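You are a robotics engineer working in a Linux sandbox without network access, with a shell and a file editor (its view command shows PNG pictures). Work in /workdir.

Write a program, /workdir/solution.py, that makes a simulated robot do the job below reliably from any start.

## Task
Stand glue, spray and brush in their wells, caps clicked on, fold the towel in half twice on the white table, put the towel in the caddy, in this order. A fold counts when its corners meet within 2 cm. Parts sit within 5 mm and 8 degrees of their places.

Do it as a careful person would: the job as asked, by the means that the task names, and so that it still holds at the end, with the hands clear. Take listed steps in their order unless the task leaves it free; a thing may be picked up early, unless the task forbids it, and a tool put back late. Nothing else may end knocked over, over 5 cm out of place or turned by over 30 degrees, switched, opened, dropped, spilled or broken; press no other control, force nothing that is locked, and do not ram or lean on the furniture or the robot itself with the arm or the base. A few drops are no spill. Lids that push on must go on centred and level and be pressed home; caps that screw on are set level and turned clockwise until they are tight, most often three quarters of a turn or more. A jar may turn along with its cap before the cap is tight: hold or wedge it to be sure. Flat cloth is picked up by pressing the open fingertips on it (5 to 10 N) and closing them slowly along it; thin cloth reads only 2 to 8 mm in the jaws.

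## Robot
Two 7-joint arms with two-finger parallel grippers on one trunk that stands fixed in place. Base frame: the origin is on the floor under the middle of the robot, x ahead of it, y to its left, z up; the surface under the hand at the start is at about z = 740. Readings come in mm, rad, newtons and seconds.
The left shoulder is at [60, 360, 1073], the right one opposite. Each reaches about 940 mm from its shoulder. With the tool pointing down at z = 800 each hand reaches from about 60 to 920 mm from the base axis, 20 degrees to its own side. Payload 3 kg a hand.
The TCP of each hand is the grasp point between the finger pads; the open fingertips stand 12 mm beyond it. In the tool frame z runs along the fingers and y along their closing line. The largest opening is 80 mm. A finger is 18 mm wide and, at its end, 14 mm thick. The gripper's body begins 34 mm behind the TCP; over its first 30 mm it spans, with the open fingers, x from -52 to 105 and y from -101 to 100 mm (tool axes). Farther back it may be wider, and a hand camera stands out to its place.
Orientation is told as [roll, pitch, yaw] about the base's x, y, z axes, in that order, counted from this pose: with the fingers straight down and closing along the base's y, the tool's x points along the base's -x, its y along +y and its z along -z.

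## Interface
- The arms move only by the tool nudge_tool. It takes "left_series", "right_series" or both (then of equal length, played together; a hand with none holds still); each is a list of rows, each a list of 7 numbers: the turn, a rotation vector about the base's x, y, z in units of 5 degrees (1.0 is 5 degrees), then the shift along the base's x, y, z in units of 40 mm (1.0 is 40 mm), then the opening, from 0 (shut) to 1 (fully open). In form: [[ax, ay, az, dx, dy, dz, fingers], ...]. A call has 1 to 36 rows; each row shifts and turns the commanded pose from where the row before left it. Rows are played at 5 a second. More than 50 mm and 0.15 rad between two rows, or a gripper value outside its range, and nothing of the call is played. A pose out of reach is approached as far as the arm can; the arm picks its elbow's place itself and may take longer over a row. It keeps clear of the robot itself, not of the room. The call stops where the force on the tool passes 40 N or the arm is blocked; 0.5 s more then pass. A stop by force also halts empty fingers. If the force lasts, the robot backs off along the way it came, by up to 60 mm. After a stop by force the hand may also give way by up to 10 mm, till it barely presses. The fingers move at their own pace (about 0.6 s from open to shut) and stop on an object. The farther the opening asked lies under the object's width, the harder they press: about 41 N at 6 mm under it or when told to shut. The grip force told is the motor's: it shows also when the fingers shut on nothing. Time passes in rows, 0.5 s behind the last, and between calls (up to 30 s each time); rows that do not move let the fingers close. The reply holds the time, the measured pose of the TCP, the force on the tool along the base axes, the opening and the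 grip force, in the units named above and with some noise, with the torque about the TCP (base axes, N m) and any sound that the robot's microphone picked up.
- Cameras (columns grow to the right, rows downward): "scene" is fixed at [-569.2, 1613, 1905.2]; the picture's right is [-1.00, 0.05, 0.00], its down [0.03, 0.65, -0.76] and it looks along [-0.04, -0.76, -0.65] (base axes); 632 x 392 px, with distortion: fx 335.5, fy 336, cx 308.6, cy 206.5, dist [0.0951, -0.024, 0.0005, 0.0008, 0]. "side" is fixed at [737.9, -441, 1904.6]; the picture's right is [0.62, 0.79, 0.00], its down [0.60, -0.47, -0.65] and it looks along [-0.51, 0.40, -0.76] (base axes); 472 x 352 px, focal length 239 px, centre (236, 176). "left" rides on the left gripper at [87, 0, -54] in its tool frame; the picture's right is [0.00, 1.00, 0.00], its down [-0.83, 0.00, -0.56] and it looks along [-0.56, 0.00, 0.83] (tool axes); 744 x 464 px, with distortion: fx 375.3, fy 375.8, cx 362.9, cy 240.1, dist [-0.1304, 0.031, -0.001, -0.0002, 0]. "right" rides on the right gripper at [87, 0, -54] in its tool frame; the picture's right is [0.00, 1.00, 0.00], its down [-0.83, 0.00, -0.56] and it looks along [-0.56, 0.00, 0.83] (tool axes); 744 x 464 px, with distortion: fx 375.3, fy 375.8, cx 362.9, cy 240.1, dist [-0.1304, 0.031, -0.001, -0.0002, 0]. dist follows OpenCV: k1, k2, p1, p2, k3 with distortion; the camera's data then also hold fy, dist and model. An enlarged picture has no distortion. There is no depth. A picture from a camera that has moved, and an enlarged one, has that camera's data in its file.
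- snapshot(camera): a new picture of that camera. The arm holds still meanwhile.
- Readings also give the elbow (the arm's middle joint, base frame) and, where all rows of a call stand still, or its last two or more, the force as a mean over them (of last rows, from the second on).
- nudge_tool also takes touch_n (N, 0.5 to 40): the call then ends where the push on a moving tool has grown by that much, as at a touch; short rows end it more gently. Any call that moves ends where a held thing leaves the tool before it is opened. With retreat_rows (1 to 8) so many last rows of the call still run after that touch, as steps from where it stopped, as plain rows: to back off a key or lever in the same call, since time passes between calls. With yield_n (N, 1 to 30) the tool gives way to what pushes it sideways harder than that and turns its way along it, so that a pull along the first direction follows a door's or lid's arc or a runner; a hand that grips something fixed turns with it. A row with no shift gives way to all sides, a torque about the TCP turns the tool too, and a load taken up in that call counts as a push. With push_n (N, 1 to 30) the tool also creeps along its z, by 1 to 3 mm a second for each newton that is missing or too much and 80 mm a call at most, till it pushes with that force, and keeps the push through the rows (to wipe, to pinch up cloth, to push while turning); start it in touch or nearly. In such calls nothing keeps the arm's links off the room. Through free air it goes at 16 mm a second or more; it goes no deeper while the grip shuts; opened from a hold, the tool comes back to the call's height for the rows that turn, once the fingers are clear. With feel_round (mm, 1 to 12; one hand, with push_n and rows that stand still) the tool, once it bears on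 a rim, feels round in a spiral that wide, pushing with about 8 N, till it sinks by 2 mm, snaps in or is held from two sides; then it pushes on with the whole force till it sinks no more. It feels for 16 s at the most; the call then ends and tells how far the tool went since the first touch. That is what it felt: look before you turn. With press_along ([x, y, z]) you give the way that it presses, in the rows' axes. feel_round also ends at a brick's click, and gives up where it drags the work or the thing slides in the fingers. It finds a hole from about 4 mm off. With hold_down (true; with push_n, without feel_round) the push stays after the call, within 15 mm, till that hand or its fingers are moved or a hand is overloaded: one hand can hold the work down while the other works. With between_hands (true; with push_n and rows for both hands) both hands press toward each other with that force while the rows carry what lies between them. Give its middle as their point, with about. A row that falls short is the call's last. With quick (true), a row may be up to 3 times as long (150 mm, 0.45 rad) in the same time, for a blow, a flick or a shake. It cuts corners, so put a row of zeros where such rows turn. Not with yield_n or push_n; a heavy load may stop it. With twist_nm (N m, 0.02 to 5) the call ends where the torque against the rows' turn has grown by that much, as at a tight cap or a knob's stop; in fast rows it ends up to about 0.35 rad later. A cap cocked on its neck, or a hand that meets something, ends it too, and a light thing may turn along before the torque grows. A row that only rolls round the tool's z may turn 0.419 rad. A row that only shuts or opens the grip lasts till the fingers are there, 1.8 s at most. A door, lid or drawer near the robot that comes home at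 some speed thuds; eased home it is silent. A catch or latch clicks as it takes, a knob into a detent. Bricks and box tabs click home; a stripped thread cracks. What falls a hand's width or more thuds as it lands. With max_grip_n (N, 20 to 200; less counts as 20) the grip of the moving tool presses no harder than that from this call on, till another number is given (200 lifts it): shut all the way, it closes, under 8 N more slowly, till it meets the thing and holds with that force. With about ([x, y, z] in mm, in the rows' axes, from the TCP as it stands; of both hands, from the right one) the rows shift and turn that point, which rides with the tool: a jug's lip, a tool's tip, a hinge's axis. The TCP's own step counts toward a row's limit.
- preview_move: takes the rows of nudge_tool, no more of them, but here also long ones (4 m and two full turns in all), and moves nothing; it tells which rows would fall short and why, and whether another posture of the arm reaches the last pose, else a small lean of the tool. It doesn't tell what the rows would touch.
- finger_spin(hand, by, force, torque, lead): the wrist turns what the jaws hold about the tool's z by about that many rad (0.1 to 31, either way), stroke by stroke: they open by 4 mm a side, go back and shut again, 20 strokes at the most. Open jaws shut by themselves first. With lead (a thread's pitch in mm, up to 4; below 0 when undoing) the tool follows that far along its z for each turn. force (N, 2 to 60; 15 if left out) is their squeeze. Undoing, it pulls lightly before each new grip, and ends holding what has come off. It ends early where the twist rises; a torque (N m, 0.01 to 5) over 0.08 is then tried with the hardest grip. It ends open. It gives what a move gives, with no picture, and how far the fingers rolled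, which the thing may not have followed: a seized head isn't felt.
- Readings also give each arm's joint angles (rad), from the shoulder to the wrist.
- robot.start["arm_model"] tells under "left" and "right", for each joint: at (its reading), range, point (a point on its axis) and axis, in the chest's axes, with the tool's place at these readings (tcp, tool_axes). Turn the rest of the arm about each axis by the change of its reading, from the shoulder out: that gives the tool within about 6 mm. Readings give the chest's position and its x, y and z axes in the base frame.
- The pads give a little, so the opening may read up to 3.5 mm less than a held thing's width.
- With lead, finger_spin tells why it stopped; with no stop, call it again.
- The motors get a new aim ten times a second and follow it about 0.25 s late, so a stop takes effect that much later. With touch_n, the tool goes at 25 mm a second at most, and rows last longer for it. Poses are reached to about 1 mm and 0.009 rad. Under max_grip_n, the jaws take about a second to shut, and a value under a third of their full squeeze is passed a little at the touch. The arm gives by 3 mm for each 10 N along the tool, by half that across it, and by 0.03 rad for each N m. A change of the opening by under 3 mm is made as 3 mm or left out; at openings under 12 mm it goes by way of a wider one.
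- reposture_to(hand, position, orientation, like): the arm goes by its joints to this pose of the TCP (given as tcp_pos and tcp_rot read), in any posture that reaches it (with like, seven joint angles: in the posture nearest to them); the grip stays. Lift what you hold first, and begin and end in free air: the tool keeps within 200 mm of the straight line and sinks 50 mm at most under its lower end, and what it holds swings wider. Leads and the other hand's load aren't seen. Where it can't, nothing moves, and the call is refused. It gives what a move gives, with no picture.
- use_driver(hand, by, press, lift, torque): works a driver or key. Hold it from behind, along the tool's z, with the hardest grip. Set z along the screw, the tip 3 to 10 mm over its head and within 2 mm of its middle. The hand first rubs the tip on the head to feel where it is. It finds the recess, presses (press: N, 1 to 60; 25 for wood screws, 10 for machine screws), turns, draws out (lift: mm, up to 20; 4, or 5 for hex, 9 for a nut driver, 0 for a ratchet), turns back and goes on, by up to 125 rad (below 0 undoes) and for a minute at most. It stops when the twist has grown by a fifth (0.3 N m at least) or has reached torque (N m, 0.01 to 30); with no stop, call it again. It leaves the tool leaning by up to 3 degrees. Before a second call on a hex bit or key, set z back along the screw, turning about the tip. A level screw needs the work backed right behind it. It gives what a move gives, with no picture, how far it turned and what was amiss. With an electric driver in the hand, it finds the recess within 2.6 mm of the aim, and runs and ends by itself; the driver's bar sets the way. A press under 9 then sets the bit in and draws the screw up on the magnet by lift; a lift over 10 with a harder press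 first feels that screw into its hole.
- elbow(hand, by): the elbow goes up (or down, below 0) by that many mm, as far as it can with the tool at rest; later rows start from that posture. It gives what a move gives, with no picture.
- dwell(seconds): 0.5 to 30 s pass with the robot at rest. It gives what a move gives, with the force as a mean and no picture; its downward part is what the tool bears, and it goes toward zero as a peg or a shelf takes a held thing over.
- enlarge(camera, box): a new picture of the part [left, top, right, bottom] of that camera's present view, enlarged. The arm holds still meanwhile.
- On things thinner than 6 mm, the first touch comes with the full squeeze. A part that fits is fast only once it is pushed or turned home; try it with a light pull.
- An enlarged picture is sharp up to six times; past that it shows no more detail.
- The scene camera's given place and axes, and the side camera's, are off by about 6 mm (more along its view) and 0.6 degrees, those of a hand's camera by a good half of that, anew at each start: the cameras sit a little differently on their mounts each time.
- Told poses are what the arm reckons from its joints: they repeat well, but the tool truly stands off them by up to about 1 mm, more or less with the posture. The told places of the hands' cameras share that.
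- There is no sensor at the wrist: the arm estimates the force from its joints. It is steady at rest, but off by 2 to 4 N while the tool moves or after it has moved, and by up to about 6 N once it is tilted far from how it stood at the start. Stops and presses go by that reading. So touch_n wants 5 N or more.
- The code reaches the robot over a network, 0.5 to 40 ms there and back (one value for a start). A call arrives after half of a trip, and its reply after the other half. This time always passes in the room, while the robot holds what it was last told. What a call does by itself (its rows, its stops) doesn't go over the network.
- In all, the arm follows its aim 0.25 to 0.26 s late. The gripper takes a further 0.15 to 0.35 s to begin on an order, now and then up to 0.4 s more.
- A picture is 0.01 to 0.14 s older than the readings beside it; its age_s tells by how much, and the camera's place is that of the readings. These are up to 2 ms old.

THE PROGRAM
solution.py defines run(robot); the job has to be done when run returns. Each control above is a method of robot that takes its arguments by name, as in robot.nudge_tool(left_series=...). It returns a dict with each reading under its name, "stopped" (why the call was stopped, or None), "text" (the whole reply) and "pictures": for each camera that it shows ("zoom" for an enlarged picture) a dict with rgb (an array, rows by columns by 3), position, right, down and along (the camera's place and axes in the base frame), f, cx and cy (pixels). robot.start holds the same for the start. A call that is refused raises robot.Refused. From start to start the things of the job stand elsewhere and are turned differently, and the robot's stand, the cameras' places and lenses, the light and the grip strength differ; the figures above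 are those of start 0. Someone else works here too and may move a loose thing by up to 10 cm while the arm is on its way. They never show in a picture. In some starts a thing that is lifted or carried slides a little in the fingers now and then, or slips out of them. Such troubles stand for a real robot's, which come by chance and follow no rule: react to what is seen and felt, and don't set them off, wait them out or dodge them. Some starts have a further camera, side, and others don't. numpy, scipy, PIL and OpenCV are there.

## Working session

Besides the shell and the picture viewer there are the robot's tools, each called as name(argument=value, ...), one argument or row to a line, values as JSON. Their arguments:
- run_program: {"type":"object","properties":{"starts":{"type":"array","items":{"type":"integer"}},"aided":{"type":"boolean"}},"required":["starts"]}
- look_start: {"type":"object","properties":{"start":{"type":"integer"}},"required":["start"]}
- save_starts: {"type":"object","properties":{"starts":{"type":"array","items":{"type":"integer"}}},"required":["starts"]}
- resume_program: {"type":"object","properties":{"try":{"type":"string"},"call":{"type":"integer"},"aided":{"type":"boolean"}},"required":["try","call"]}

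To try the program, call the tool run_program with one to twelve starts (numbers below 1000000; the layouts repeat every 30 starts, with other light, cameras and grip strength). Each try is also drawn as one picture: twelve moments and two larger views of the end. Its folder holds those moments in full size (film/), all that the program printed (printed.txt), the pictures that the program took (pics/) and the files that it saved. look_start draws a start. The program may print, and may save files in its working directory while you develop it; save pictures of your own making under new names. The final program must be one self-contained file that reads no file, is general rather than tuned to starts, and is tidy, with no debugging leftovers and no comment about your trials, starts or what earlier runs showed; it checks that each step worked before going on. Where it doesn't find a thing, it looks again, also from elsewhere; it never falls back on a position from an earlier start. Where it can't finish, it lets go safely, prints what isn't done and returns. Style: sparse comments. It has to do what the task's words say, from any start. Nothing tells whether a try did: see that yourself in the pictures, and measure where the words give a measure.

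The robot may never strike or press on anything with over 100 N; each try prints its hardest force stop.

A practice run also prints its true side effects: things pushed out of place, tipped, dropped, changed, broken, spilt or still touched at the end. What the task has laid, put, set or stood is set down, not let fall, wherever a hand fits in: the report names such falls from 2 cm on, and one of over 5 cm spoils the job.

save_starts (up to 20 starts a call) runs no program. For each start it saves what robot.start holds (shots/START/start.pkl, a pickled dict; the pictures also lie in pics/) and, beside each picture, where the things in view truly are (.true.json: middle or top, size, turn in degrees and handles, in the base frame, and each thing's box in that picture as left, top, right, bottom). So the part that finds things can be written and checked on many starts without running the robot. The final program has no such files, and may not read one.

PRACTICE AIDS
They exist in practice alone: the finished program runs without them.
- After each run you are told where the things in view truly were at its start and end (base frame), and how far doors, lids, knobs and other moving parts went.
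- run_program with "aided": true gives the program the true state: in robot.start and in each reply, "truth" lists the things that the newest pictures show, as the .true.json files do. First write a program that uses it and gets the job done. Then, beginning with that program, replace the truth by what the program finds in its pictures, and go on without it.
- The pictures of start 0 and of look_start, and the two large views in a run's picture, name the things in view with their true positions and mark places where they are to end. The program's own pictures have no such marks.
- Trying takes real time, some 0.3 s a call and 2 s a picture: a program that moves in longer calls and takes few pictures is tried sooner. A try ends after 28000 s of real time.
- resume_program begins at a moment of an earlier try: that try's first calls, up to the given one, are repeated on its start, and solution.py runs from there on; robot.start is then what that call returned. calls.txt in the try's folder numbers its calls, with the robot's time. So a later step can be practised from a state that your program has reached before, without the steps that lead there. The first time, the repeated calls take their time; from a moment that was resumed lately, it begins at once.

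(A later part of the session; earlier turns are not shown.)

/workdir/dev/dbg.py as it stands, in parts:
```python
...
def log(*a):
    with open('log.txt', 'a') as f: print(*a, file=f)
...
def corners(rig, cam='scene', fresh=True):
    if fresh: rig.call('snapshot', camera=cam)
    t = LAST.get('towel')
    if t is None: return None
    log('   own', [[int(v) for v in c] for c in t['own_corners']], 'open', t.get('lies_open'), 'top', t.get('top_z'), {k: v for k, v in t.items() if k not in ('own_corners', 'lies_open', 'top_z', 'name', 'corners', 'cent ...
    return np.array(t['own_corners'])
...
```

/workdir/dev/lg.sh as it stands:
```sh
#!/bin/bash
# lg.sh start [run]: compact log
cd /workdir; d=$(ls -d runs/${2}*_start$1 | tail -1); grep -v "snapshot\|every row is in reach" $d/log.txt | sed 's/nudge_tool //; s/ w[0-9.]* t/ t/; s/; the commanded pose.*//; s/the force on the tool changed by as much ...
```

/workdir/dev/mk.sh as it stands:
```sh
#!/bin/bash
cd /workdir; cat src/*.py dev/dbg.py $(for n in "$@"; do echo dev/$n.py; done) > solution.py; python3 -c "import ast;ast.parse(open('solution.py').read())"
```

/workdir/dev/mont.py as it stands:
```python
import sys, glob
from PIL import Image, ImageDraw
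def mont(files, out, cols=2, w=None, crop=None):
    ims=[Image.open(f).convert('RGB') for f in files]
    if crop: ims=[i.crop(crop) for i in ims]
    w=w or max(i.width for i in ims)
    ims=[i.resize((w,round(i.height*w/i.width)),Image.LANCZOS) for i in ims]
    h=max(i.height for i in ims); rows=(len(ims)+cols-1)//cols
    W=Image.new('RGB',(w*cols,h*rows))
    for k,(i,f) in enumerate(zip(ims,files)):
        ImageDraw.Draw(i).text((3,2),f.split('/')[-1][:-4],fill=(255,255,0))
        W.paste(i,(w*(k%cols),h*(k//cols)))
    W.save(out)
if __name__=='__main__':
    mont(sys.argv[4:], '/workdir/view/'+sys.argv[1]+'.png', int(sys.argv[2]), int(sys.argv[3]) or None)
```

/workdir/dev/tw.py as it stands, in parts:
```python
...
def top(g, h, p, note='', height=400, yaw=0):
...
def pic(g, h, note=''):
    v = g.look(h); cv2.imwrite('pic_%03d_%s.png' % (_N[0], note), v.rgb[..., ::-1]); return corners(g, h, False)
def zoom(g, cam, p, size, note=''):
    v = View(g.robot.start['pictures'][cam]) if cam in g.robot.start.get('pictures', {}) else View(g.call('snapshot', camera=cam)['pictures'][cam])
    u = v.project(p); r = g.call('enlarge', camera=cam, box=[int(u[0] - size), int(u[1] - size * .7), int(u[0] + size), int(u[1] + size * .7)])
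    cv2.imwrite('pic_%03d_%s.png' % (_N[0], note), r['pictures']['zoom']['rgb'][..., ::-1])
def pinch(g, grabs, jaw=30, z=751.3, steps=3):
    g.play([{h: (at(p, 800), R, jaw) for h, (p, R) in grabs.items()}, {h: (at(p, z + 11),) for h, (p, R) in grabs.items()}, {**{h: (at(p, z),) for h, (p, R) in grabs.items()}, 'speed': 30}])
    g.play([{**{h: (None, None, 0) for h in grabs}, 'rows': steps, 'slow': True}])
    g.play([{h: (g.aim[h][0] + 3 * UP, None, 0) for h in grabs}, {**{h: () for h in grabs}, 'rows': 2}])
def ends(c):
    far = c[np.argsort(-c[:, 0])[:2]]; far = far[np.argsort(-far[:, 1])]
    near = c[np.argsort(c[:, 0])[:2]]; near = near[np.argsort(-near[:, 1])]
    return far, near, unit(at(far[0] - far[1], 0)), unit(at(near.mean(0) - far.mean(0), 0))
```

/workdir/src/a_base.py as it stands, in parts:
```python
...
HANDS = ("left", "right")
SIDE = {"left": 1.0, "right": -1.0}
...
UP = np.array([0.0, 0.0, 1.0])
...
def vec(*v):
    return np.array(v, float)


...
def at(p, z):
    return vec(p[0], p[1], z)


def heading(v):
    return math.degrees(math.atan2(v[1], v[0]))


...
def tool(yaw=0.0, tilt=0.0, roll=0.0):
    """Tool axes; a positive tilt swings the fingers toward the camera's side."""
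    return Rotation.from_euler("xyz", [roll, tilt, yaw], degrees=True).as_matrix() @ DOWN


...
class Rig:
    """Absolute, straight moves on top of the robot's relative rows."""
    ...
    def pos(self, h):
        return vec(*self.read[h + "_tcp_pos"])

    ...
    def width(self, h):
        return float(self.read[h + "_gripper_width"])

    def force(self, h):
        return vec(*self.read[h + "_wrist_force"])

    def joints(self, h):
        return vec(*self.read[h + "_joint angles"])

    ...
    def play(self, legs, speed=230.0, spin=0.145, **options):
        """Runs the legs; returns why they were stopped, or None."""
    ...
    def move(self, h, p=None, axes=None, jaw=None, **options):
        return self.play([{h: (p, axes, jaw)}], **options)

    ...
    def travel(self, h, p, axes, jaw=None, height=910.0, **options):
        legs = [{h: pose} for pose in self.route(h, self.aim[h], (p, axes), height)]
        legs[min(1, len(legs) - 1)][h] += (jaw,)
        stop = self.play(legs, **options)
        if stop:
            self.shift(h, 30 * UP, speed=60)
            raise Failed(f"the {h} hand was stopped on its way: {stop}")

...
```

View /workdir/view/a.png

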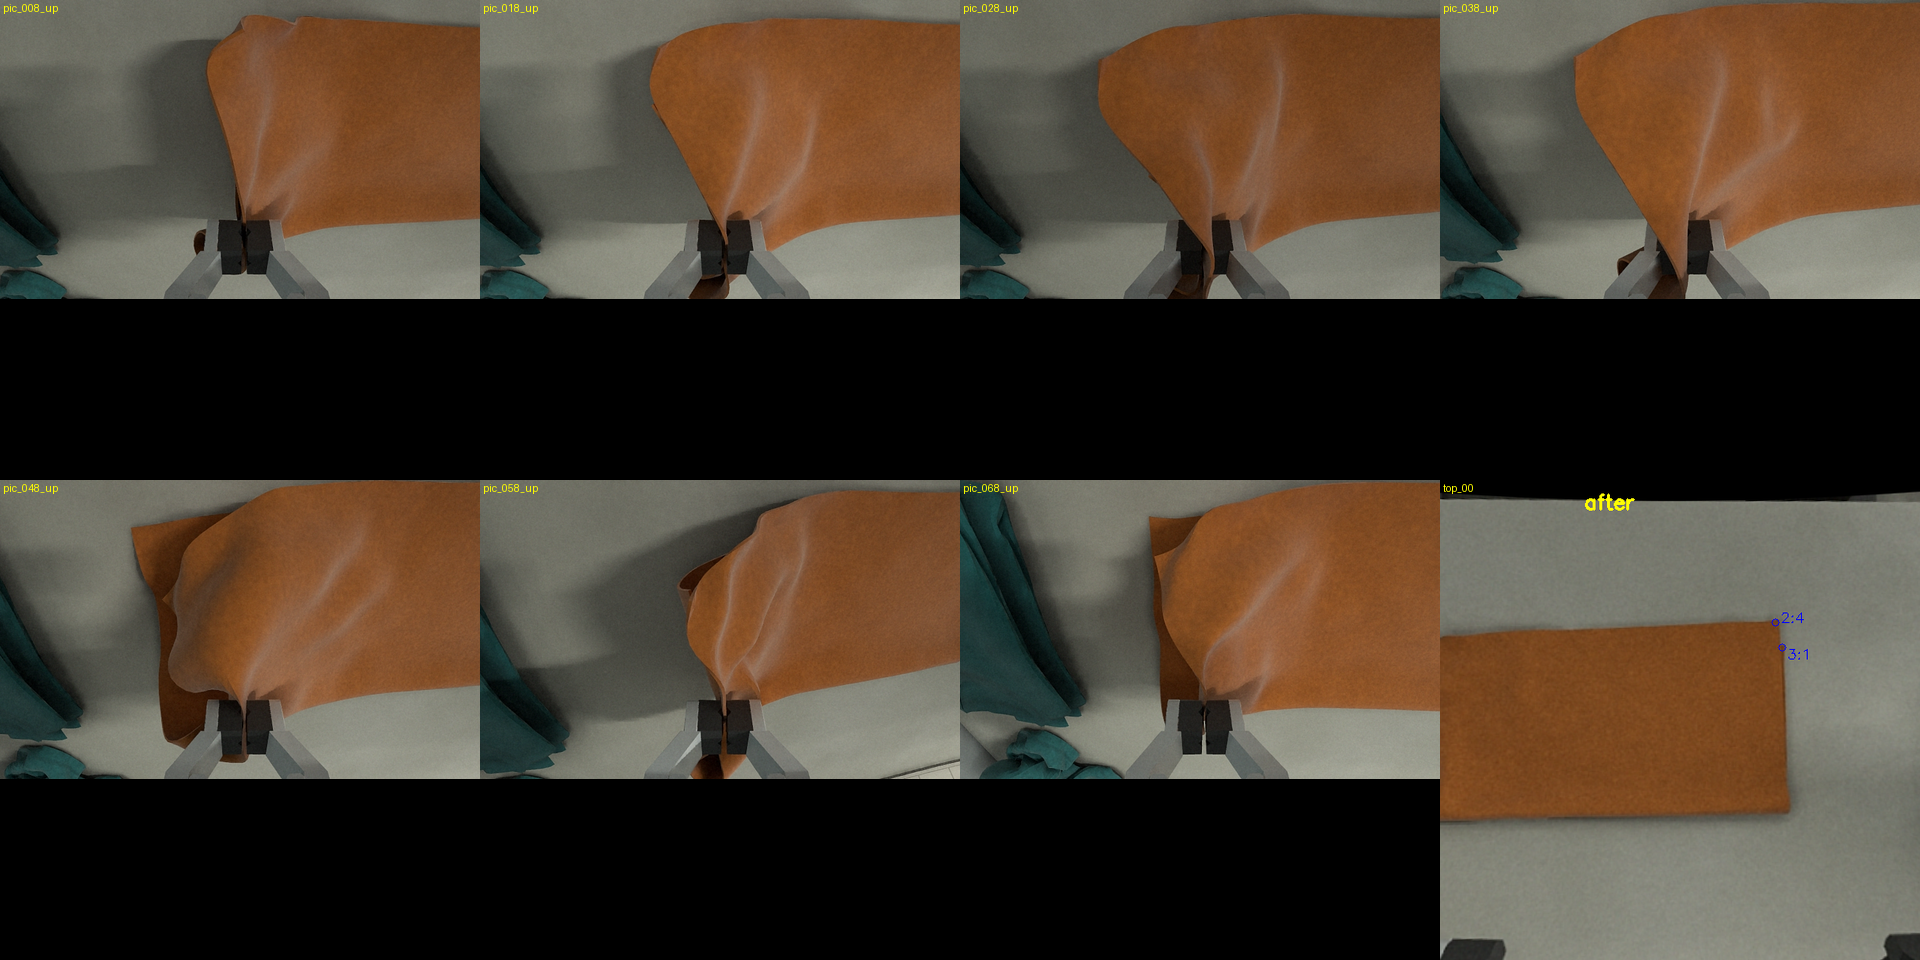

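```bash
cd /workdir; cat > dev/e18.py <<'E'
def run(robot):
    g = Rig(robot); h = 'right'
    g.travel('left', vec(400, 400, 1000), tool(0))
    c = corners(g, 'right')
    p = vec(428, -373 + 12, 0); R = tool(0)
    g.travel(h, at(p, 800), R, 34, height=800)
    pinch(g, {h: (p, R)}, 34, 752)
    c = pic(g, h, 'grip')
    e = vec(425, c[2][1] - 25, 0)
    def leg(f): return {h: (at(p + f * (e - p), 752 + 22 * f + 100 * math.sin(math.pi * f) ** 0.8),)}
    g.play([leg(f) for f in (0.05, 0.15, 0.3, 0.5)], speed=150)
    pic(g, h, 'mid'); zoom(g, 'side', g.pos(h) - (0, 0, 50), 35, 'z')
    g.play([leg(f) for f in (0.7, 0.85)], speed=150)
    pic(g, h, '85')
    g.play([leg(f) for f in (0.95, 0.9999)], speed=100)
    pic(g, h, 'end'); zoom(g, 'scene', g.pos(h), 25, 'z')
    g.play([{h: (None, None, 20), 'rows': 3, 'slow': True}])
    pic(g, h, 'open')
    g.play([{h: (at(g.aim[h][0] + (0, 15, 0), 800),)}, {h: (at(g.aim[h][0], 860),)}], speed=100)
    top(g, 'right', vec(430, -150), 'fold2', 350, 0); zoom(g, 'scene', vec(430, -150, 750), 22, 'z')
E
dev/mk.sh tw e18
```

```text
(no output)
```

resume_program(
  try="runs/021_start0",
  call=92,
  aided=true,
)

```text
start 0: the program ran to its end; ended at 179 s after 24 calls; force stops 0; side effects: none; picture: runs/023_start0/film.png
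truly, at the start (base frame, mm): glue stick middle [535.0, 191.0, 786.0], turned 7.0 degrees; bed spray middle [413.0, 177.0, 792.0], turned 7.0 degrees; nozzle brush middle [487.0, 67.0, 752.0], turned 97.0 degrees; glue cap middle [421.0, 117.0, 757.0], turned 7.0 degrees; spray cap middle [542.0, 132.0, 760.0], turned 7.0 degrees; towel middle [480.0, -156.0, 765.0], its own corners [[434.0, -187.0, 760.0], [498.0, -250.0, 758.0], [407.0, -207.0, 741.0], [508.0, -67.0, 741.0]], 18% lying open; white table top [646.0, -183.0, 740.0], turned -90.0 degrees; caddy top [480.0, 129.0, 744.0], turned 7.0 degrees; caddy middle [476.0, 159.0, 756.0], turned 7.0 degrees; box leaflet middle [935.0, 157.0, 873.0], turned -90.0 degrees; fan carrier middle [636.0, 639.0, 764.0], turned 0.0 degrees
truly, at the end (base frame, mm): glue stick middle [535.0, 191.0, 786.0], turned 7.0 degrees; bed spray middle [413.0, 177.0, 792.0], turned 7.0 degrees; nozzle brush middle [487.0, 67.0, 752.0], turned 97.0 degrees; glue cap middle [421.0, 117.0, 757.0], turned 7.0 degrees; spray cap middle [542.0, 132.0, 760.0], turned 7.0 degrees; towel middle [422.0, -174.0, 746.0], its own corners [[328.0, -259.0, 741.0], [406.0, -152.0, 762.0], [346.0, -78.0, 744.0], [366.0, -77.0, 741.0]], 32% lying open; white table top [646.0, -183.0, 740.0], turned -90.0 degrees; caddy top [480.0, 129.0, 744.0], turned 7.0 degrees; caddy middle [476.0, 159.0, 756.0], turned 7.0 degrees; fan carrier middle [636.0, 639.0, 764.0], turned 0.0 degrees
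```

```bash
cd /workdir; W=230 dev/lg.sh 0 | grep -v enlarge | uniq; python3 dev/mont.py a 5 384 runs/023_start0/pic_* runs/023_start0/top_*; tail -1 runs/023_start0/calls.txt
```

```text
#1 t157.1 | L [400.1, 399.3, 1000.6] r[0, 0, 0] F[-0.2, -1.5, -0.6] w17.9 g0
   own [[369, -378, 741], [350, -368, 752], [345, -63, 745], [365, -62, 741]] open 0.53 top 756.0 {}
#3 t159.1 | R [428.0, -362.3, 800.6] r[1, 0, 0] F[1.5, 0.4, 0.4] w33.6 g0
#4 t160.5 | R [428.3, -362.3, 753.9] r[1, 0, 0] F[-1.0, 1.4, 10.4] w33.9 g1
#5 t167.5 | R [428.2, -362.0, 754.1] r[0, 0, 0] F[3.0, 1.8, 6.6] w3.1 g5
#6 t168.6 | R [428.2, -361.9, 754.8] r[0, 0, 0] F[1.6, 1.0, -0.5] w2.8 g4
   own [[374, -394, 741], [363, -385, 753], [346, -78, 744], [366, -77, 741]] open 0.5 top 767.0 {}
#8 t170.7 | R [426.5, -233.5, 862.5] r[0, 0, 0] F[2.3, -1.9, -0.6] w2.8 g4
   own [[347, -340, 741], [397, -282, 833], [346, -78, 744], [366, -77, 741]] open 0.39 top 862.0 {}
#12 t172.2 | R [425.4, -143.0, 823.8] r[0, 0, 0] F[1.9, 0.4, 0.6] w2.8 g5
   own [[324, -253, 741], [392, -190, 793], [346, -78, 744], [366, -77, 741]] open 0.35 top 824.0 {}
#14 t173.7 | R [425.4, -104.2, 774.2] r[0, 0, 0] F[2.3, 0.1, 1.5] w2.8 g5
   own [[329, -259, 741], [404, -160, 763], [346, -78, 744], [366, -77, 741]] open 0.32 top 779.0 {}
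#18 t175.3 | R [425.4, -104.4, 774.3] r[0, 0, 0] F[2.2, 0.1, 1.5] w19.9 g0
   own [[328, -259, 741], [406, -155, 766], [346, -78, 744], [366, -77, 741]] open 0.32 top 776.0 {}
#20 t177.2 | R [424.5, -104.4, 859.9] r[0, 0, 0] F[1.0, 1.3, -0.6] w19.9 g0
#21 t178.5 | R [486.5, -151.7, 1003.8] r[1, 25, 1] F[2.3, -0.3, 0.1] w80.1 g0
   own [[328, -259, 741], [406, -152, 762], [346, -78, 744], [366, -77, 741]] open 0.32 top 776.0 {}
116 178.7 s enlarge
```

View /workdir/view/a.png

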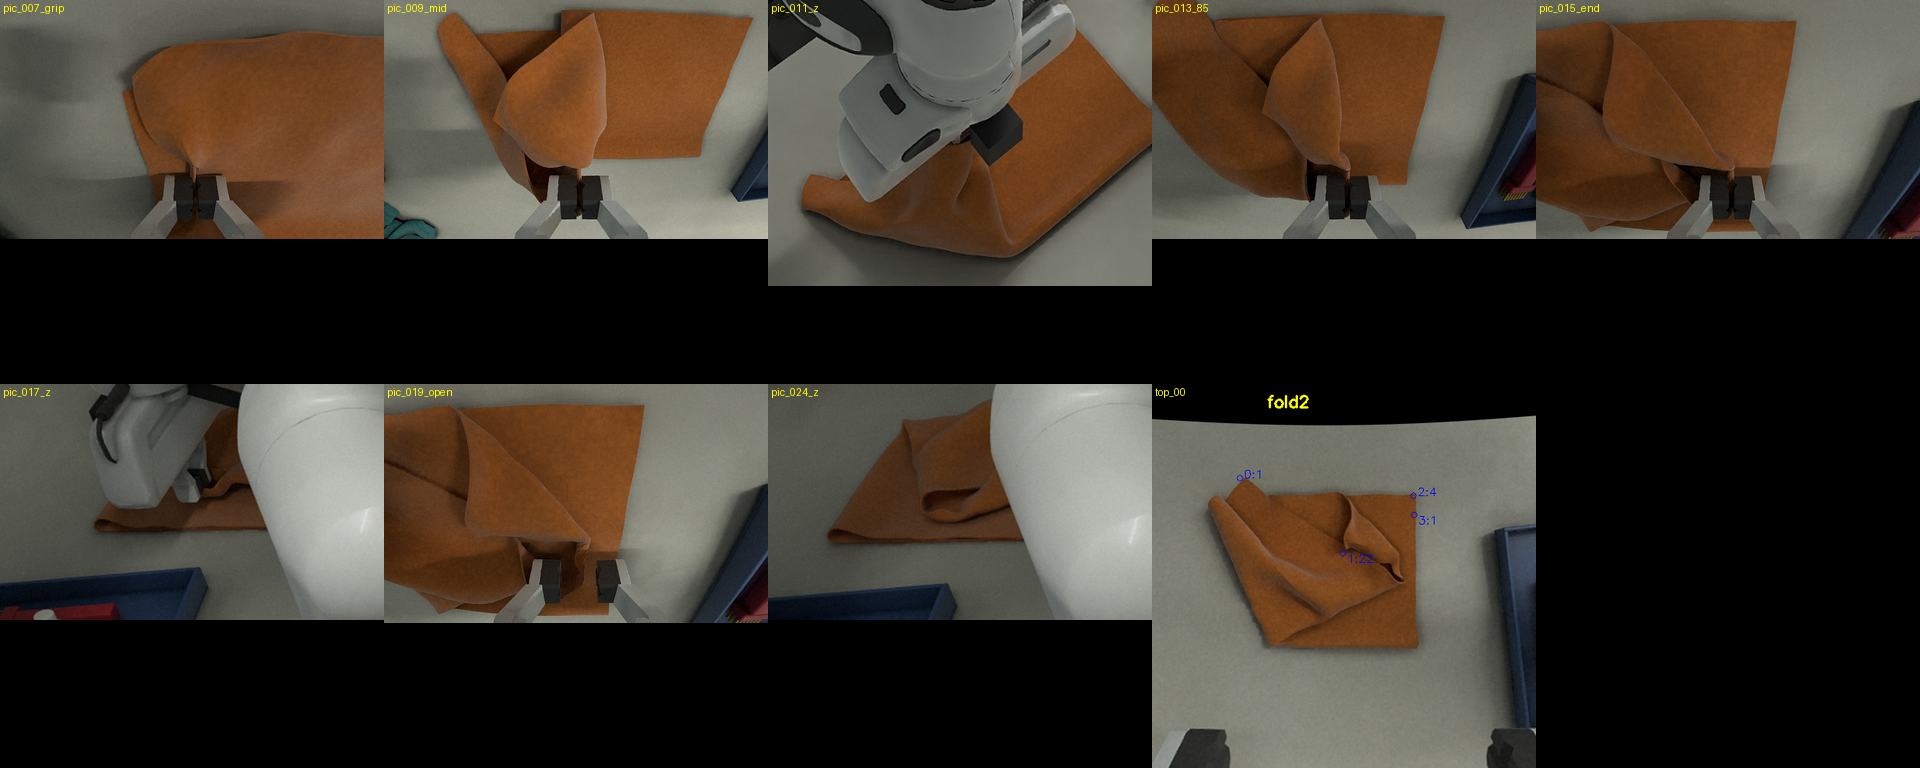

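```bash
cd /workdir; cat > dev/e17.py <<'E'
def trial(g, end, xo, inset, jaw, roll, z, steps=3, **kw):
    h = 'right'
    c = corners(g, 'right'); s = 1 if end == 'R' else -1
    cc = c[:2] if end == 'R' else c[2:]
    p = vec(cc[:, 0].max() + xo, cc[:, 1].mean() + s * inset, 0)
    R = tool(0, 0, s * roll)
    g.travel(h, at(p, 800), R, jaw, height=830)
    t = g.read['time']
    g.play([{h: (at(p, z + 11),)}, {h: (at(p, z),), 'speed': 30}])
    z1, F = g.pos(h)[2], g.force(h)[2]
    g.play([{h: (None, None, 0), 'rows': steps, 'slow': True}], **kw)
    w0 = g.width(h)
    g.play([{h: (g.aim[h][0] + 3 * UP, None, 0)}, {h: (), 'rows': 2}])
    t = g.read['time'] - t; w = g.width(h), g.read[h + '_grip_force']
    g.move(h, at(p, 820) + (0, 20 * s, 0), speed=100)
    c2 = pic(g, h, 'up'); c2 = c2[:2] if end == 'R' else c2[2:]
    log('RES', end, xo, inset, jaw, roll, z, steps, kw, '| z', z1, 'F', F, 't %.0f' % t, w0, w, g.width(h), np.round(c2 - g.pos(h)).tolist())
    g.move(h, at(p, 765) - (0, 3 * s, 0), speed=100)
    g.play([{h: (None, None, 20), 'rows': 2, 'slow': True}])
    g.play([{h: (at(p, 800) - (0, 15 * s, 0),)}], speed=100)
def run(robot):
    g = Rig(robot)
    g.travel('left', vec(400, 400, 1000), tool(0))
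    trial(g, 'R', 45, 10, 36, 4, 751.5)
    trial(g, 'L', 45, 10, 36, 4, 751.5, 1)
    trial(g, 'R', 95, 10, 36, 4, 751.5, 1, max_grip_n=40)
    trial(g, 'L', 95, 10, 36, 4, 751.5, 1, max_grip_n=40)
E
dev/mk.sh tw e17
```

```text
(no output)
```

resume_program(
  try="runs/021_start0",
  call=92,
  aided=true,
)

```text
start 0: the program ran to its end; ended at 209 s after 41 calls; force stops 0; side effects: none; picture: runs/024_start0/film.png
truly, at the start (base frame, mm): glue stick middle [535.0, 191.0, 786.0], turned 7.0 degrees; bed spray middle [413.0, 177.0, 792.0], turned 7.0 degrees; nozzle brush middle [487.0, 67.0, 752.0], turned 97.0 degrees; glue cap middle [421.0, 117.0, 757.0], turned 7.0 degrees; spray cap middle [542.0, 132.0, 760.0], turned 7.0 degrees; towel middle [480.0, -156.0, 765.0], its own corners [[434.0, -187.0, 760.0], [498.0, -250.0, 758.0], [407.0, -207.0, 741.0], [508.0, -67.0, 741.0]], 18% lying open; white table top [646.0, -183.0, 740.0], turned -90.0 degrees; caddy top [480.0, 129.0, 744.0], turned 7.0 degrees; caddy middle [476.0, 159.0, 756.0], turned 7.0 degrees; box leaflet middle [935.0, 157.0, 873.0], turned -90.0 degrees; fan carrier middle [636.0, 639.0, 764.0], turned 0.0 degrees
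truly, at the end (base frame, mm): glue stick middle [535.0, 191.0, 786.0], turned 7.0 degrees; bed spray middle [413.0, 177.0, 792.0], turned 7.0 degrees; nozzle brush middle [487.0, 67.0, 752.0], turned 97.0 degrees; glue cap middle [421.0, 117.0, 757.0], turned 7.0 degrees; spray cap middle [542.0, 132.0, 760.0], turned 7.0 degrees; towel middle [440.0, -225.0, 743.0], its own corners [[382.0, -388.0, 741.0], [390.0, -373.0, 753.0], [356.0, -70.0, 745.0], [369.0, -71.0, 741.0]], 49% lying open; white table top [646.0, -183.0, 740.0], turned -90.0 degrees; caddy top [480.0, 129.0, 744.0], turned 7.0 degrees; caddy middle [476.0, 159.0, 756.0], turned 7.0 degrees; fan carrier middle [636.0, 639.0, 764.0], turned 0.0 degrees
```

```bash
cd /workdir; W=230 dev/lg.sh 0 | grep  "RES\|!!" | uniq; python3 dev/mont.py a 4 480 runs/024_start0/pic_*
```

```text
RES R 45 10 36 4 751.5 3 {} | z 753.9 F 12.5 t 5 7.6 (7.0, 18.8) 2.2 [[-45.0, -8.0, -12.0], [-65.0, 2.0, -16.0]]
RES L 45 10 36 4 751.5 1 {} | z 753.9 F 9.5 t 4 5.3 (2.2, 41.3) 2.2 [[-59.0, -11.0, 10.0], [-41.0, 1.0, 2.0]]
RES R 95 10 36 4 751.5 1 {'max_grip_n': 40} | z 754.0 F 9.3 t 3 7.0 (5.0, 40.4) 2.5 [[-64.0, -51.0, -56.0], [-66.0, -34.0, -52.0]]
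RES L 95 10 36 4 751.5 1 {'max_grip_n': 40} | z 753.8 F 5.7 t 4 5.6 (4.8, 40.7) 2.5 [[-94.0, 38.0, -41.0], [-80.0, 35.0, -44.0]]
```

View /workdir/view/a.png

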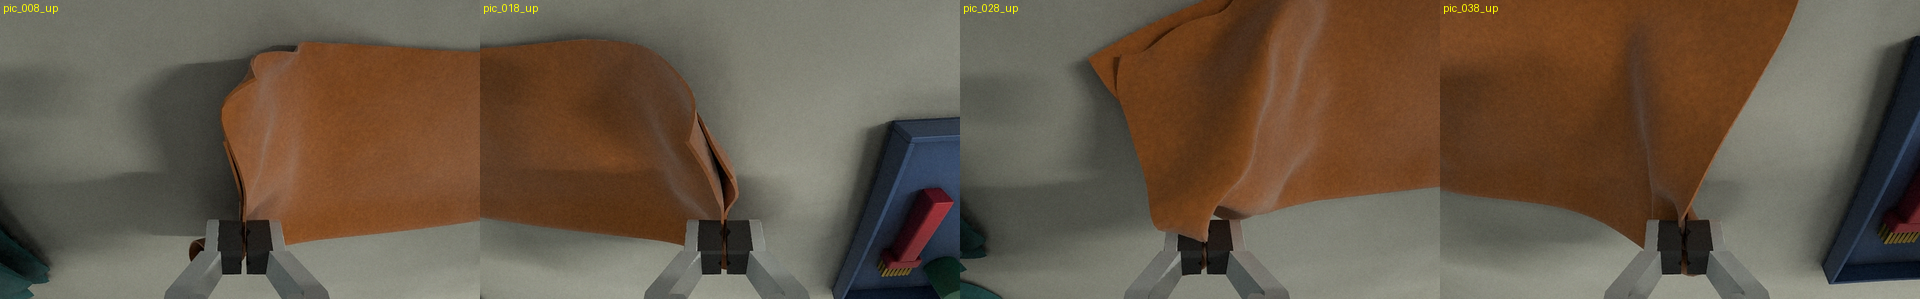

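```bash
cd /workdir; cat >> dev/tw.py <<'E'
def nip(g, grabs, jaw=36, z=751.5):
    g.play([{h: (at(p, 800), R, jaw) for h, (p, R) in grabs.items()}, {h: (at(p, z + 11),) for h, (p, R) in grabs.items()}, {**{h: (at(p, z),) for h, (p, R) in grabs.items()}, 'speed': 30}])
    g.play([{h: (None, None, 0) for h in grabs}], max_grip_n=40)
    g.play([{h: (g.aim[h][0] + 3 * UP, None, 0) for h in grabs}, {**{h: () for h in grabs}, 'rows': 2}])
E
cat > dev/e18.py <<'E'
def run(robot):
    g = Rig(robot); h = 'right'
    g.travel('left', vec(400, 400, 1000), tool(0))
    c = corners(g, 'right')
    p = vec(369 + 50, -373 + 10, 0); R = tool(0, 0, 4)
    g.travel(h, at(p, 800), R, 36, height=800)
    nip(g, {h: (p, R)})
    c = pic(g, h, 'grip')
    e = vec(365 + 50, c[2][1] - 25, 0)
    def leg(f): return {h: (at(p + f * (e - p), 752 + 26 * f + 100 * math.sin(math.pi * f) ** 0.8), tool(0, 0, 4 - 19 * f))}
    g.play([leg(f) for f in (0.05, 0.15, 0.3, 0.5)], speed=150)
    pic(g, h, 'mid'); zoom(g, 'side', g.pos(h) - (0, 0, 50), 35, 'z')
    g.play([leg(f) for f in (0.7, 0.85)], speed=150)
    pic(g, h, '85')
    g.play([leg(f) for f in (0.95, 0.9999)], speed=100)
    pic(g, h, 'end'); zoom(g, 'scene', g.pos(h), 25, 'z')
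    g.play([{h: (None, None, 20), 'rows': 3, 'slow': True}])
    pic(g, h, 'open')
    g.play([{h: (at(g.aim[h][0] + (0, 15, 0), 800),)}, {h: (at(g.aim[h][0], 860),)}], speed=100)
    top(g, 'right', vec(430, -150), 'fold2', 350, 0); zoom(g, 'scene', vec(430, -150, 750), 22, 'z')
E
dev/mk.sh tw e18
```

```text
(no output)
```

resume_program(
  try="runs/021_start0",
  call=92,
  aided=true,
)

```text
start 0: the program ran to its end; ended at 174 s after 24 calls; force stops 0; side effects: none; picture: runs/025_start0/film.png
truly, at the start (base frame, mm): glue stick middle [535.0, 191.0, 786.0], turned 7.0 degrees; bed spray middle [413.0, 177.0, 792.0], turned 7.0 degrees; nozzle brush middle [487.0, 67.0, 752.0], turned 97.0 degrees; glue cap middle [421.0, 117.0, 757.0], turned 7.0 degrees; spray cap middle [542.0, 132.0, 760.0], turned 7.0 degrees; towel middle [480.0, -156.0, 765.0], its own corners [[434.0, -187.0, 760.0], [498.0, -250.0, 758.0], [407.0, -207.0, 741.0], [508.0, -67.0, 741.0]], 18% lying open; white table top [646.0, -183.0, 740.0], turned -90.0 degrees; caddy top [480.0, 129.0, 744.0], turned 7.0 degrees; caddy middle [476.0, 159.0, 756.0], turned 7.0 degrees; box leaflet middle [935.0, 157.0, 873.0], turned -90.0 degrees; fan carrier middle [636.0, 639.0, 764.0], turned 0.0 degrees
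truly, at the end (base frame, mm): glue stick middle [535.0, 191.0, 786.0], turned 7.0 degrees; bed spray middle [413.0, 177.0, 792.0], turned 7.0 degrees; nozzle brush middle [487.0, 67.0, 752.0], turned 97.0 degrees; glue cap middle [421.0, 117.0, 757.0], turned 7.0 degrees; spray cap middle [542.0, 132.0, 760.0], turned 7.0 degrees; towel middle [413.0, -176.0, 747.0], its own corners [[306.0, -272.0, 741.0], [367.0, -71.0, 751.0], [338.0, -80.0, 744.0], [361.0, -77.0, 741.0]], 35% lying open; white table top [646.0, -183.0, 740.0], turned -90.0 degrees; caddy top [480.0, 129.0, 744.0], turned 7.0 degrees; caddy middle [476.0, 159.0, 756.0], turned 7.0 degrees; fan carrier middle [636.0, 639.0, 764.0], turned 0.0 degrees
```

```bash
cd /workdir; W=230 dev/lg.sh 0 | grep -v enlarge | uniq; python3 dev/mont.py a 5 384 runs/025_start0/pic_* runs/025_start0/top_*; tail -1 runs/025_start0/calls.txt
```

```text
#1 t157.1 | L [400.1, 399.5, 1000.7] r[0, 0, 0] F[-0.1, -1.3, -0.7] w17.9 g0
   own [[369, -378, 741], [350, -368, 752], [345, -63, 745], [365, -62, 741]] open 0.53 top 756.0 {}
#3 t159.1 | R [418.9, -363.6, 800.8] r[4, 0, 0] F[1.9, 0.0, 1.0] w35.8 g0
#4 t160.5 | R [419.4, -363.5, 754.4] r[4, 0, 0] F[2.6, 1.3, 9.4] w35.6 g0
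#5 t161.8 | R [419.7, -364.0, 754.9] r[4, 0, 0] F[0.3, -0.3, 11.3] w2.2 g41
#6 t163.0 | R [419.6, -363.9, 755.3] r[4, 0, 0] F[2.8, 1.0, 6.4] w2.2 g41
   own [[377, -386, 741], [369, -388, 755], [339, -82, 744], [362, -78, 741]] open 0.48 top 763.0 {}
#8 t165.0 | R [417.0, -235.5, 865.4] r[-5, 0, 0] F[1.7, -0.7, -1.7] w2.2 g41
   own [[364, -391, 741], [373, -262, 882], [339, -82, 744], [362, -78, 741]] open 0.41 top 882.0 {}
#12 t166.6 | R [416.1, -146.4, 827.2] r[-12, 0, 1] F[2.5, -1.2, -0.1] w2.2 g42
   own [[312, -302, 741], [373, -167, 851], [339, -82, 744], [362, -78, 741]] open 0.36 top 851.0 {}
#14 t168.0 | R [414.8, -107.3, 777.8] r[-15, 0, 0] F[2.1, -0.6, 0.7] w2.2 g41
   own [[307, -273, 741], [371, -126, 803], [338, -80, 744], [361, -77, 741]] open 0.34 top 803.0 {}
#18 t170.4 | R [414.9, -107.3, 778.1] r[-15, 0, 0] F[2.5, -0.5, 0.8] w20.4 g0
   own [[306, -272, 741], [364, -84, 774], [338, -80, 744], [361, -77, 741]] open 0.35 top 780.0 {}
#20 t172.2 | R [414.4, -108.1, 860.5] r[-15, 0, 0] F[2.1, 1.3, -1.1] w20.4 g0
#21 t174.1 | R [486.7, -151.0, 1004.4] r[0, 25, 0] F[2.8, 1.0, 0.2] w79.8 g0
   own [[306, -272, 741], [367, -71, 751], [338, -80, 744], [361, -77, 741]] open 0.35 top 778.0 {}
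116 174.3 s enlarge
```

View /workdir/view/a.png

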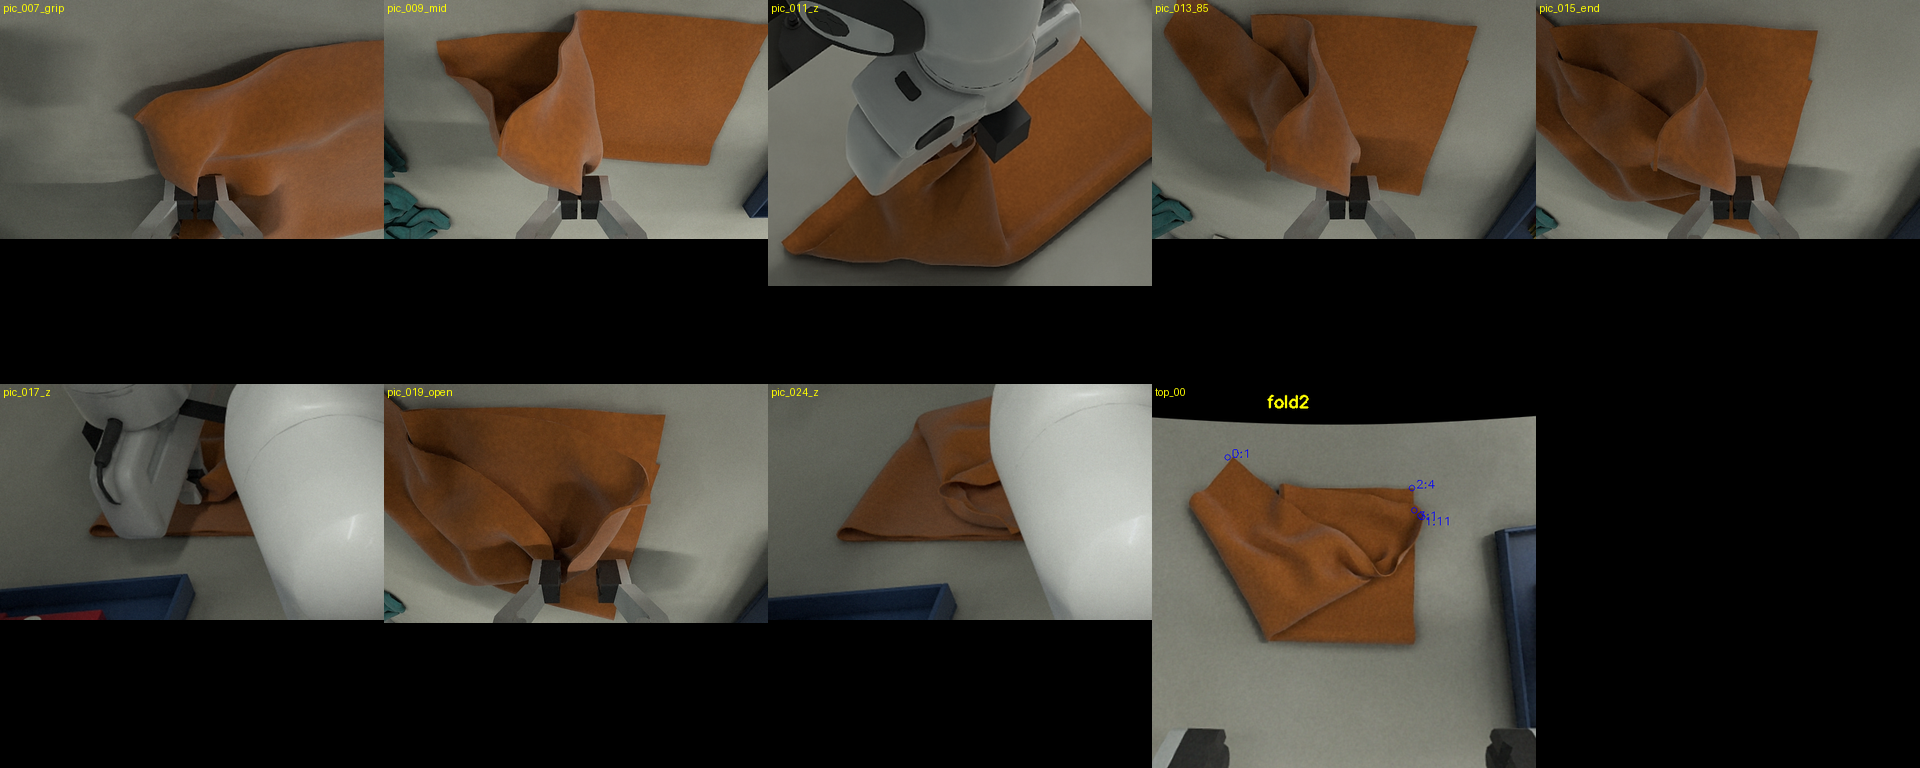

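```bash
cd /workdir; cat > dev/e16.py <<'E'
def run(robot):
    g = Rig(robot)
    far, near, u, back = ends(corners(g, 'right'))
    R = {'left': tool(heading(u) - 180), 'right': tool(heading(u))}
    S = {'left': far[0] - 14 * u + 5 * back, 'right': far[1] + 14 * u + 5 * back}
    g.play([{h: (at(S[h], 900), R[h], 30) for h in HANDS}])
    nip(g, {'left': (S['left'], tool(heading(u) - 180, 0, -2)), 'right': (S['right'], tool(heading(u), 0, 2))}, 36, 751)
    pic(g, 'left', 'grip'); _, near, _, _ = ends(pic(g, 'right', 'grip'))
    E = {'left': near[0] - 14 * u - 28 * back, 'right': near[1] + 14 * u - 28 * back}
    def leg(f): return {h: (at(S[h] + f * (E[h] - S[h]), 752 + 18 * f + 100 * math.sin(math.pi * f) ** 0.8),) for h in HANDS}
    g.play([leg(f) for f in (0.05, 0.15, 0.3, 0.5, 0.7, 0.85, 0.95, 0.9999)], speed=150)
    pic(g, 'left', 'end'); pic(g, 'right', 'end')
    g.play([{**{h: (None, None, 18) for h in HANDS}, 'rows': 1}])
    g.play([{h: (at(g.aim[h][0] + 15 * back, 800),) for h in HANDS}, {h: (at(g.aim[h][0], 860),) for h in HANDS}], speed=100)
    g.travel('left', vec(450, 300, 950), tool(-90))
    c = top(g, 'right', near.mean(0) - 75 * back, 'fold1', 400, 0)
    m = c.mean(0) - 70 * back; h = 'right'
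    g.travel(h, at(m, 790), tool(0), 80, height=800)
    g.play([{h: (at(m, 764),)}, {h: (at(m, 753),), 'speed': 30}])
    pic(g, h, 'press')
    e = vec(510, -200, 753)
    g.play([{h: (e, tool(90))}], speed=60, spin=0.08)
    pic(g, h, 'turned')
    g.move(h, at(e, 800), speed=60)
    top(g, 'right', e, 'turned', 400, 60)
E
dev/mk.sh tw e16
```

```text
(no output)
```

resume_program(
  try="runs/020_start0",
  call=63,
  aided=true,
)

```text
start 0: the program ran to its end; ended at 148 s after 23 calls; force stops 0; side effects: none; picture: runs/026_start0/film.png
truly, at the start (base frame, mm): glue stick middle [535.0, 191.0, 786.0], turned 7.0 degrees; bed spray middle [413.0, 177.0, 792.0], turned 7.0 degrees; nozzle brush middle [487.0, 67.0, 752.0], turned 97.0 degrees; glue cap middle [421.0, 117.0, 757.0], turned 7.0 degrees; spray cap middle [542.0, 132.0, 760.0], turned 7.0 degrees; towel middle [480.0, -156.0, 765.0], its own corners [[434.0, -187.0, 760.0], [498.0, -250.0, 758.0], [407.0, -207.0, 741.0], [508.0, -67.0, 741.0]], 18% lying open; white table top [646.0, -183.0, 740.0], turned -90.0 degrees; caddy top [480.0, 129.0, 744.0], turned 7.0 degrees; caddy middle [476.0, 159.0, 756.0], turned 7.0 degrees; box leaflet middle [935.0, 157.0, 873.0], turned -90.0 degrees; fan carrier middle [636.0, 639.0, 764.0], turned 0.0 degrees
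truly, at the end (base frame, mm): glue stick middle [535.0, 191.0, 786.0], turned 7.0 degrees; bed spray middle [413.0, 177.0, 792.0], turned 7.0 degrees; nozzle brush middle [487.0, 67.0, 752.0], turned 97.0 degrees; glue cap middle [421.0, 117.0, 757.0], turned 7.0 degrees; spray cap middle [542.0, 132.0, 760.0], turned 7.0 degrees; towel middle [516.0, -199.0, 743.0], its own corners [[669.0, -269.0, 741.0], [666.0, -268.0, 754.0], [364.0, -280.0, 742.0], [355.0, -269.0, 741.0]], 50% lying open; white table top [646.0, -183.0, 740.0], turned -90.0 degrees; caddy top [480.0, 129.0, 744.0], turned 7.0 degrees; caddy middle [476.0, 159.0, 756.0], turned 7.0 degrees; fan carrier middle [636.0, 639.0, 764.0], turned 0.0 degrees
```

```bash
cd /workdir; W=230 dev/lg.sh 0 | grep -v enlarge | uniq; python3 dev/mont.py a 4 400 runs/026_start0/pic_* runs/026_start0/top_*; tail -1 runs/026_start0/calls.txt
```

```text
   own [[368, -372, 741], [676, -350, 741], [663, -44, 741], [350, -56, 741]] open 0.99 top 750.0 {}
#2 t118.0 | L [658.6, -57.8, 901.2] r[0, 0, -88] F[0.8, -1.6, -0.3] w30.2 g0 | R [670.7, -333.6, 901.1] r[0, 0, 93] F[3.2, -0.2, -0.5] w29.7 g0
#3 t120.5 | L [659.0, -57.4, 752.8] r[-2, 0, -88] F[0.7, -0.9, 2.8] w36.1 g0 | R [670.6, -334.0, 752.5] r[2, 0, 93] F[0.8, 1.0, 1.5] w35.8 g0
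#4 t121.7 | L [659.0, -58.3, 754.2] r[-2, 0, -88] F[0.4, -1.3, 4.5] w2.0 g41 | R [670.7, -334.0, 752.9] r[2, 0, 93] F[0.5, 1.3, 4.3] w2.2 g41
#5 t123.6 | L [658.9, -58.1, 755.1] r[-2, 0, -88] F[1.0, -2.3, 1.6] w1.7 g41 | R [670.5, -335.1, 755.0] r[2, 0, 93] F[2.8, 0.2, -0.6] w2.2 g41
   own [[390, -370, 741], [672, -345, 743], [659, -43, 755], [378, -54, 741]] open 0.91 top 765.0 {}
#8 t127.1 | L [405.5, -68.0, 771.5] r[-2, 0, -88] F[0.2, -8.1, -0.5] w1.7 g41 | R [415.7, -352.2, 771.1] r[2, 0, 93] F[3.4, 5.8, 0.5] w2.2 g41
   own [[385, -370, 741], [418, -363, 759], [406, -54, 771], [378, -54, 741]] open 0.48 top 780.0 {}
   own [[385, -370, 741], [418, -363, 758], [406, -53, 771], [378, -54, 741]] open 0.48 top 780.0 {}
#11 t129.3 | L [405.1, -68.7, 771.9] r[-2, 0, -87] F[-0.3, -1.2, -0.6] w17.9 g0 | R [415.3, -351.6, 771.6] r[2, 0, 93] F[2.2, -0.9, 0.2] w18.2 g0
#12 t131.2 | L [406.3, -65.9, 860.5] r[-2, 0, -87] F[0.6, -0.2, -0.9] w17.9 g0 | R [417.3, -353.5, 860.7] r[2, 0, 93] F[0.5, -0.1, -0.4] w18.2 g0
#13 t133.9 | L [449.6, 300.7, 949.8] r[0, 0, -90] F[-0.1, -1.5, -1.0] w17.9 g0
#14 t136.9 | R [513.5, -206.8, 1055.6] r[0, 25, 0] F[2.6, 0.1, 1.3] w79.5 g0
   own [[383, -370, 741], [384, -367, 754], [368, -63, 742], [378, -54, 741]] open 0.5 top 757.0 {}
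#16 t139.0 | R [447.9, -208.9, 791.3] r[0, 0, 0] F[2.7, 1.5, -1.2] w79.5 g0
#17 t140.1 | R [447.6, -208.9, 754.5] r[0, 0, 0] F[1.4, -0.4, 2.3] w79.5 g0
   own [[383, -370, 741], [384, -367, 754], [368, -63, 742], [378, -54, 741]] open 0.5 top 757.0 {}
#19 t145.0 | R [510.0, -198.7, 754.7] r[0, 0, 90] F[0.9, -1.2, 4.5] w79.5 g0
   own [[669, -269, 741], [666, -268, 754], [364, -280, 742], [355, -269, 741]] open 0.5 top 756.0 {}
#21 t146.4 | R [509.1, -199.2, 800.2] r[0, 0, 90] F[1.5, 1.1, 0.7] w79.5 g0
#22 t148.4 | R [537.6, -150.7, 1055.3] r[0, 25, 60] F[1.6, 0.2, 0.8] w79.5 g0
   own [[669, -269, 741], [666, -268, 754], [364, -280, 742], [355, -269, 741]] open 0.5 top 756.0 {}
86 148.5 s snapshot
```

View /workdir/view/a.png

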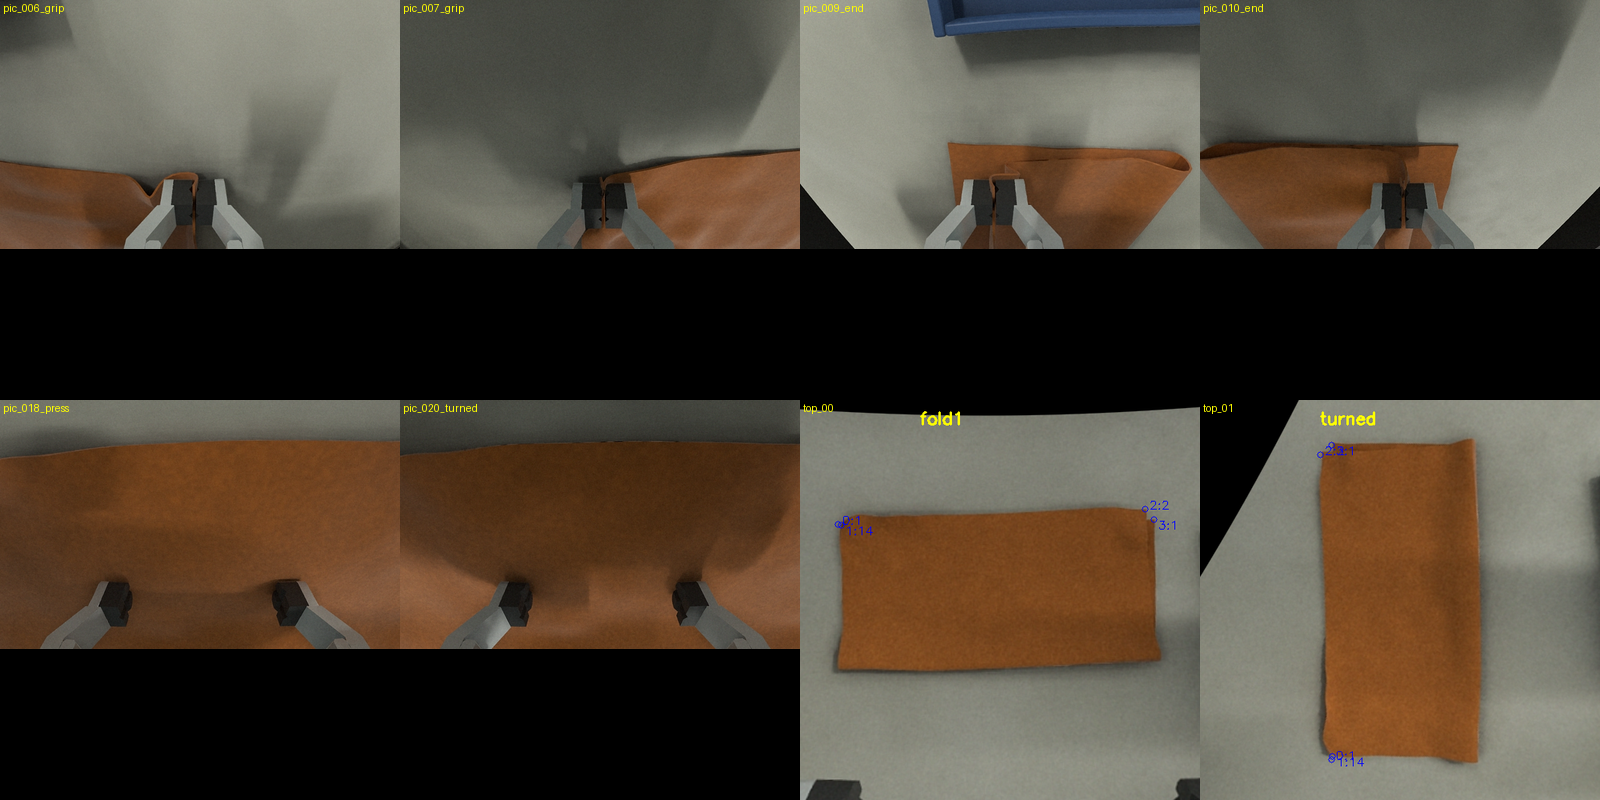

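```bash
cd /workdir; cat > dev/e19.py <<'E'
def run(robot):
    g = Rig(robot)
    c = corners(g, 'right')
    p = vec(669 - 4, -272 + 15, 0); R = tool(90, 0, 4)
    g.travel('right', at(p, 800), R, 42, height=850)
    nip(g, {'right': (p, R)}, 42)
    c = pic(g, 'right', 'grip')
    g.move('right', at(p, 765), tool(90, -12))
    q = vec(669 + 10 - 4, -125 - 18, 0); L = tool(-90, -20, -4)
    g.travel('left', at(q, 860) + (0, 60, 0), L, 42, height=860)
    pic(g, 'left', 'pre')
    nip(g, {'left': (q, L)}, 42, 754)
    c = pic(g, 'left', 'grip')
    S = {'left': q, 'right': p}; dx = c[2:, 0].mean() + 28
    E = {h: vec(dx, S[h][1] - 3, 0) for h in HANDS}
    def leg(f): return {h: (at(S[h] + f * (E[h] - S[h]), 758 + 17 * f + 100 * math.sin(math.pi * f) ** 0.8),) for h in HANDS}
    g.play([leg(f) for f in (0.05, 0.15, 0.3)], speed=150)
    pic(g, 'left', 'mid'); pic(g, 'right', 'mid')
    g.play([leg(f) for f in (0.5, 0.7, 0.85, 0.95, 0.9999)], speed=150)
    pic(g, 'left', 'end'); pic(g, 'right', 'end')
    log(g.joints('left'), g.joints('right'), g.read['left_elbow'], g.read['right_elbow']); zoom(g, 'side', g.pos('left') + (0, -60, 200), 90, 'z')
    g.play([{**{h: (None, None, 20) for h in HANDS}, 'rows': 1}])
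    g.play([{h: (at(g.aim[h][0] + (-15, 0, 0), 800),) for h in HANDS}, {h: (at(g.aim[h][0] + (0, 40 * SIDE[h], 0), 860),) for h in HANDS}], speed=100)
    g.travel('left', vec(450, 300, 950), tool(-90))
    top(g, 'right', vec(440, -200), 'fold2', 350, 0); zoom(g, 'scene', vec(440, -200, 750), 22, 'z')
E
dev/mk.sh tw e19
```

```text
(no output)
```

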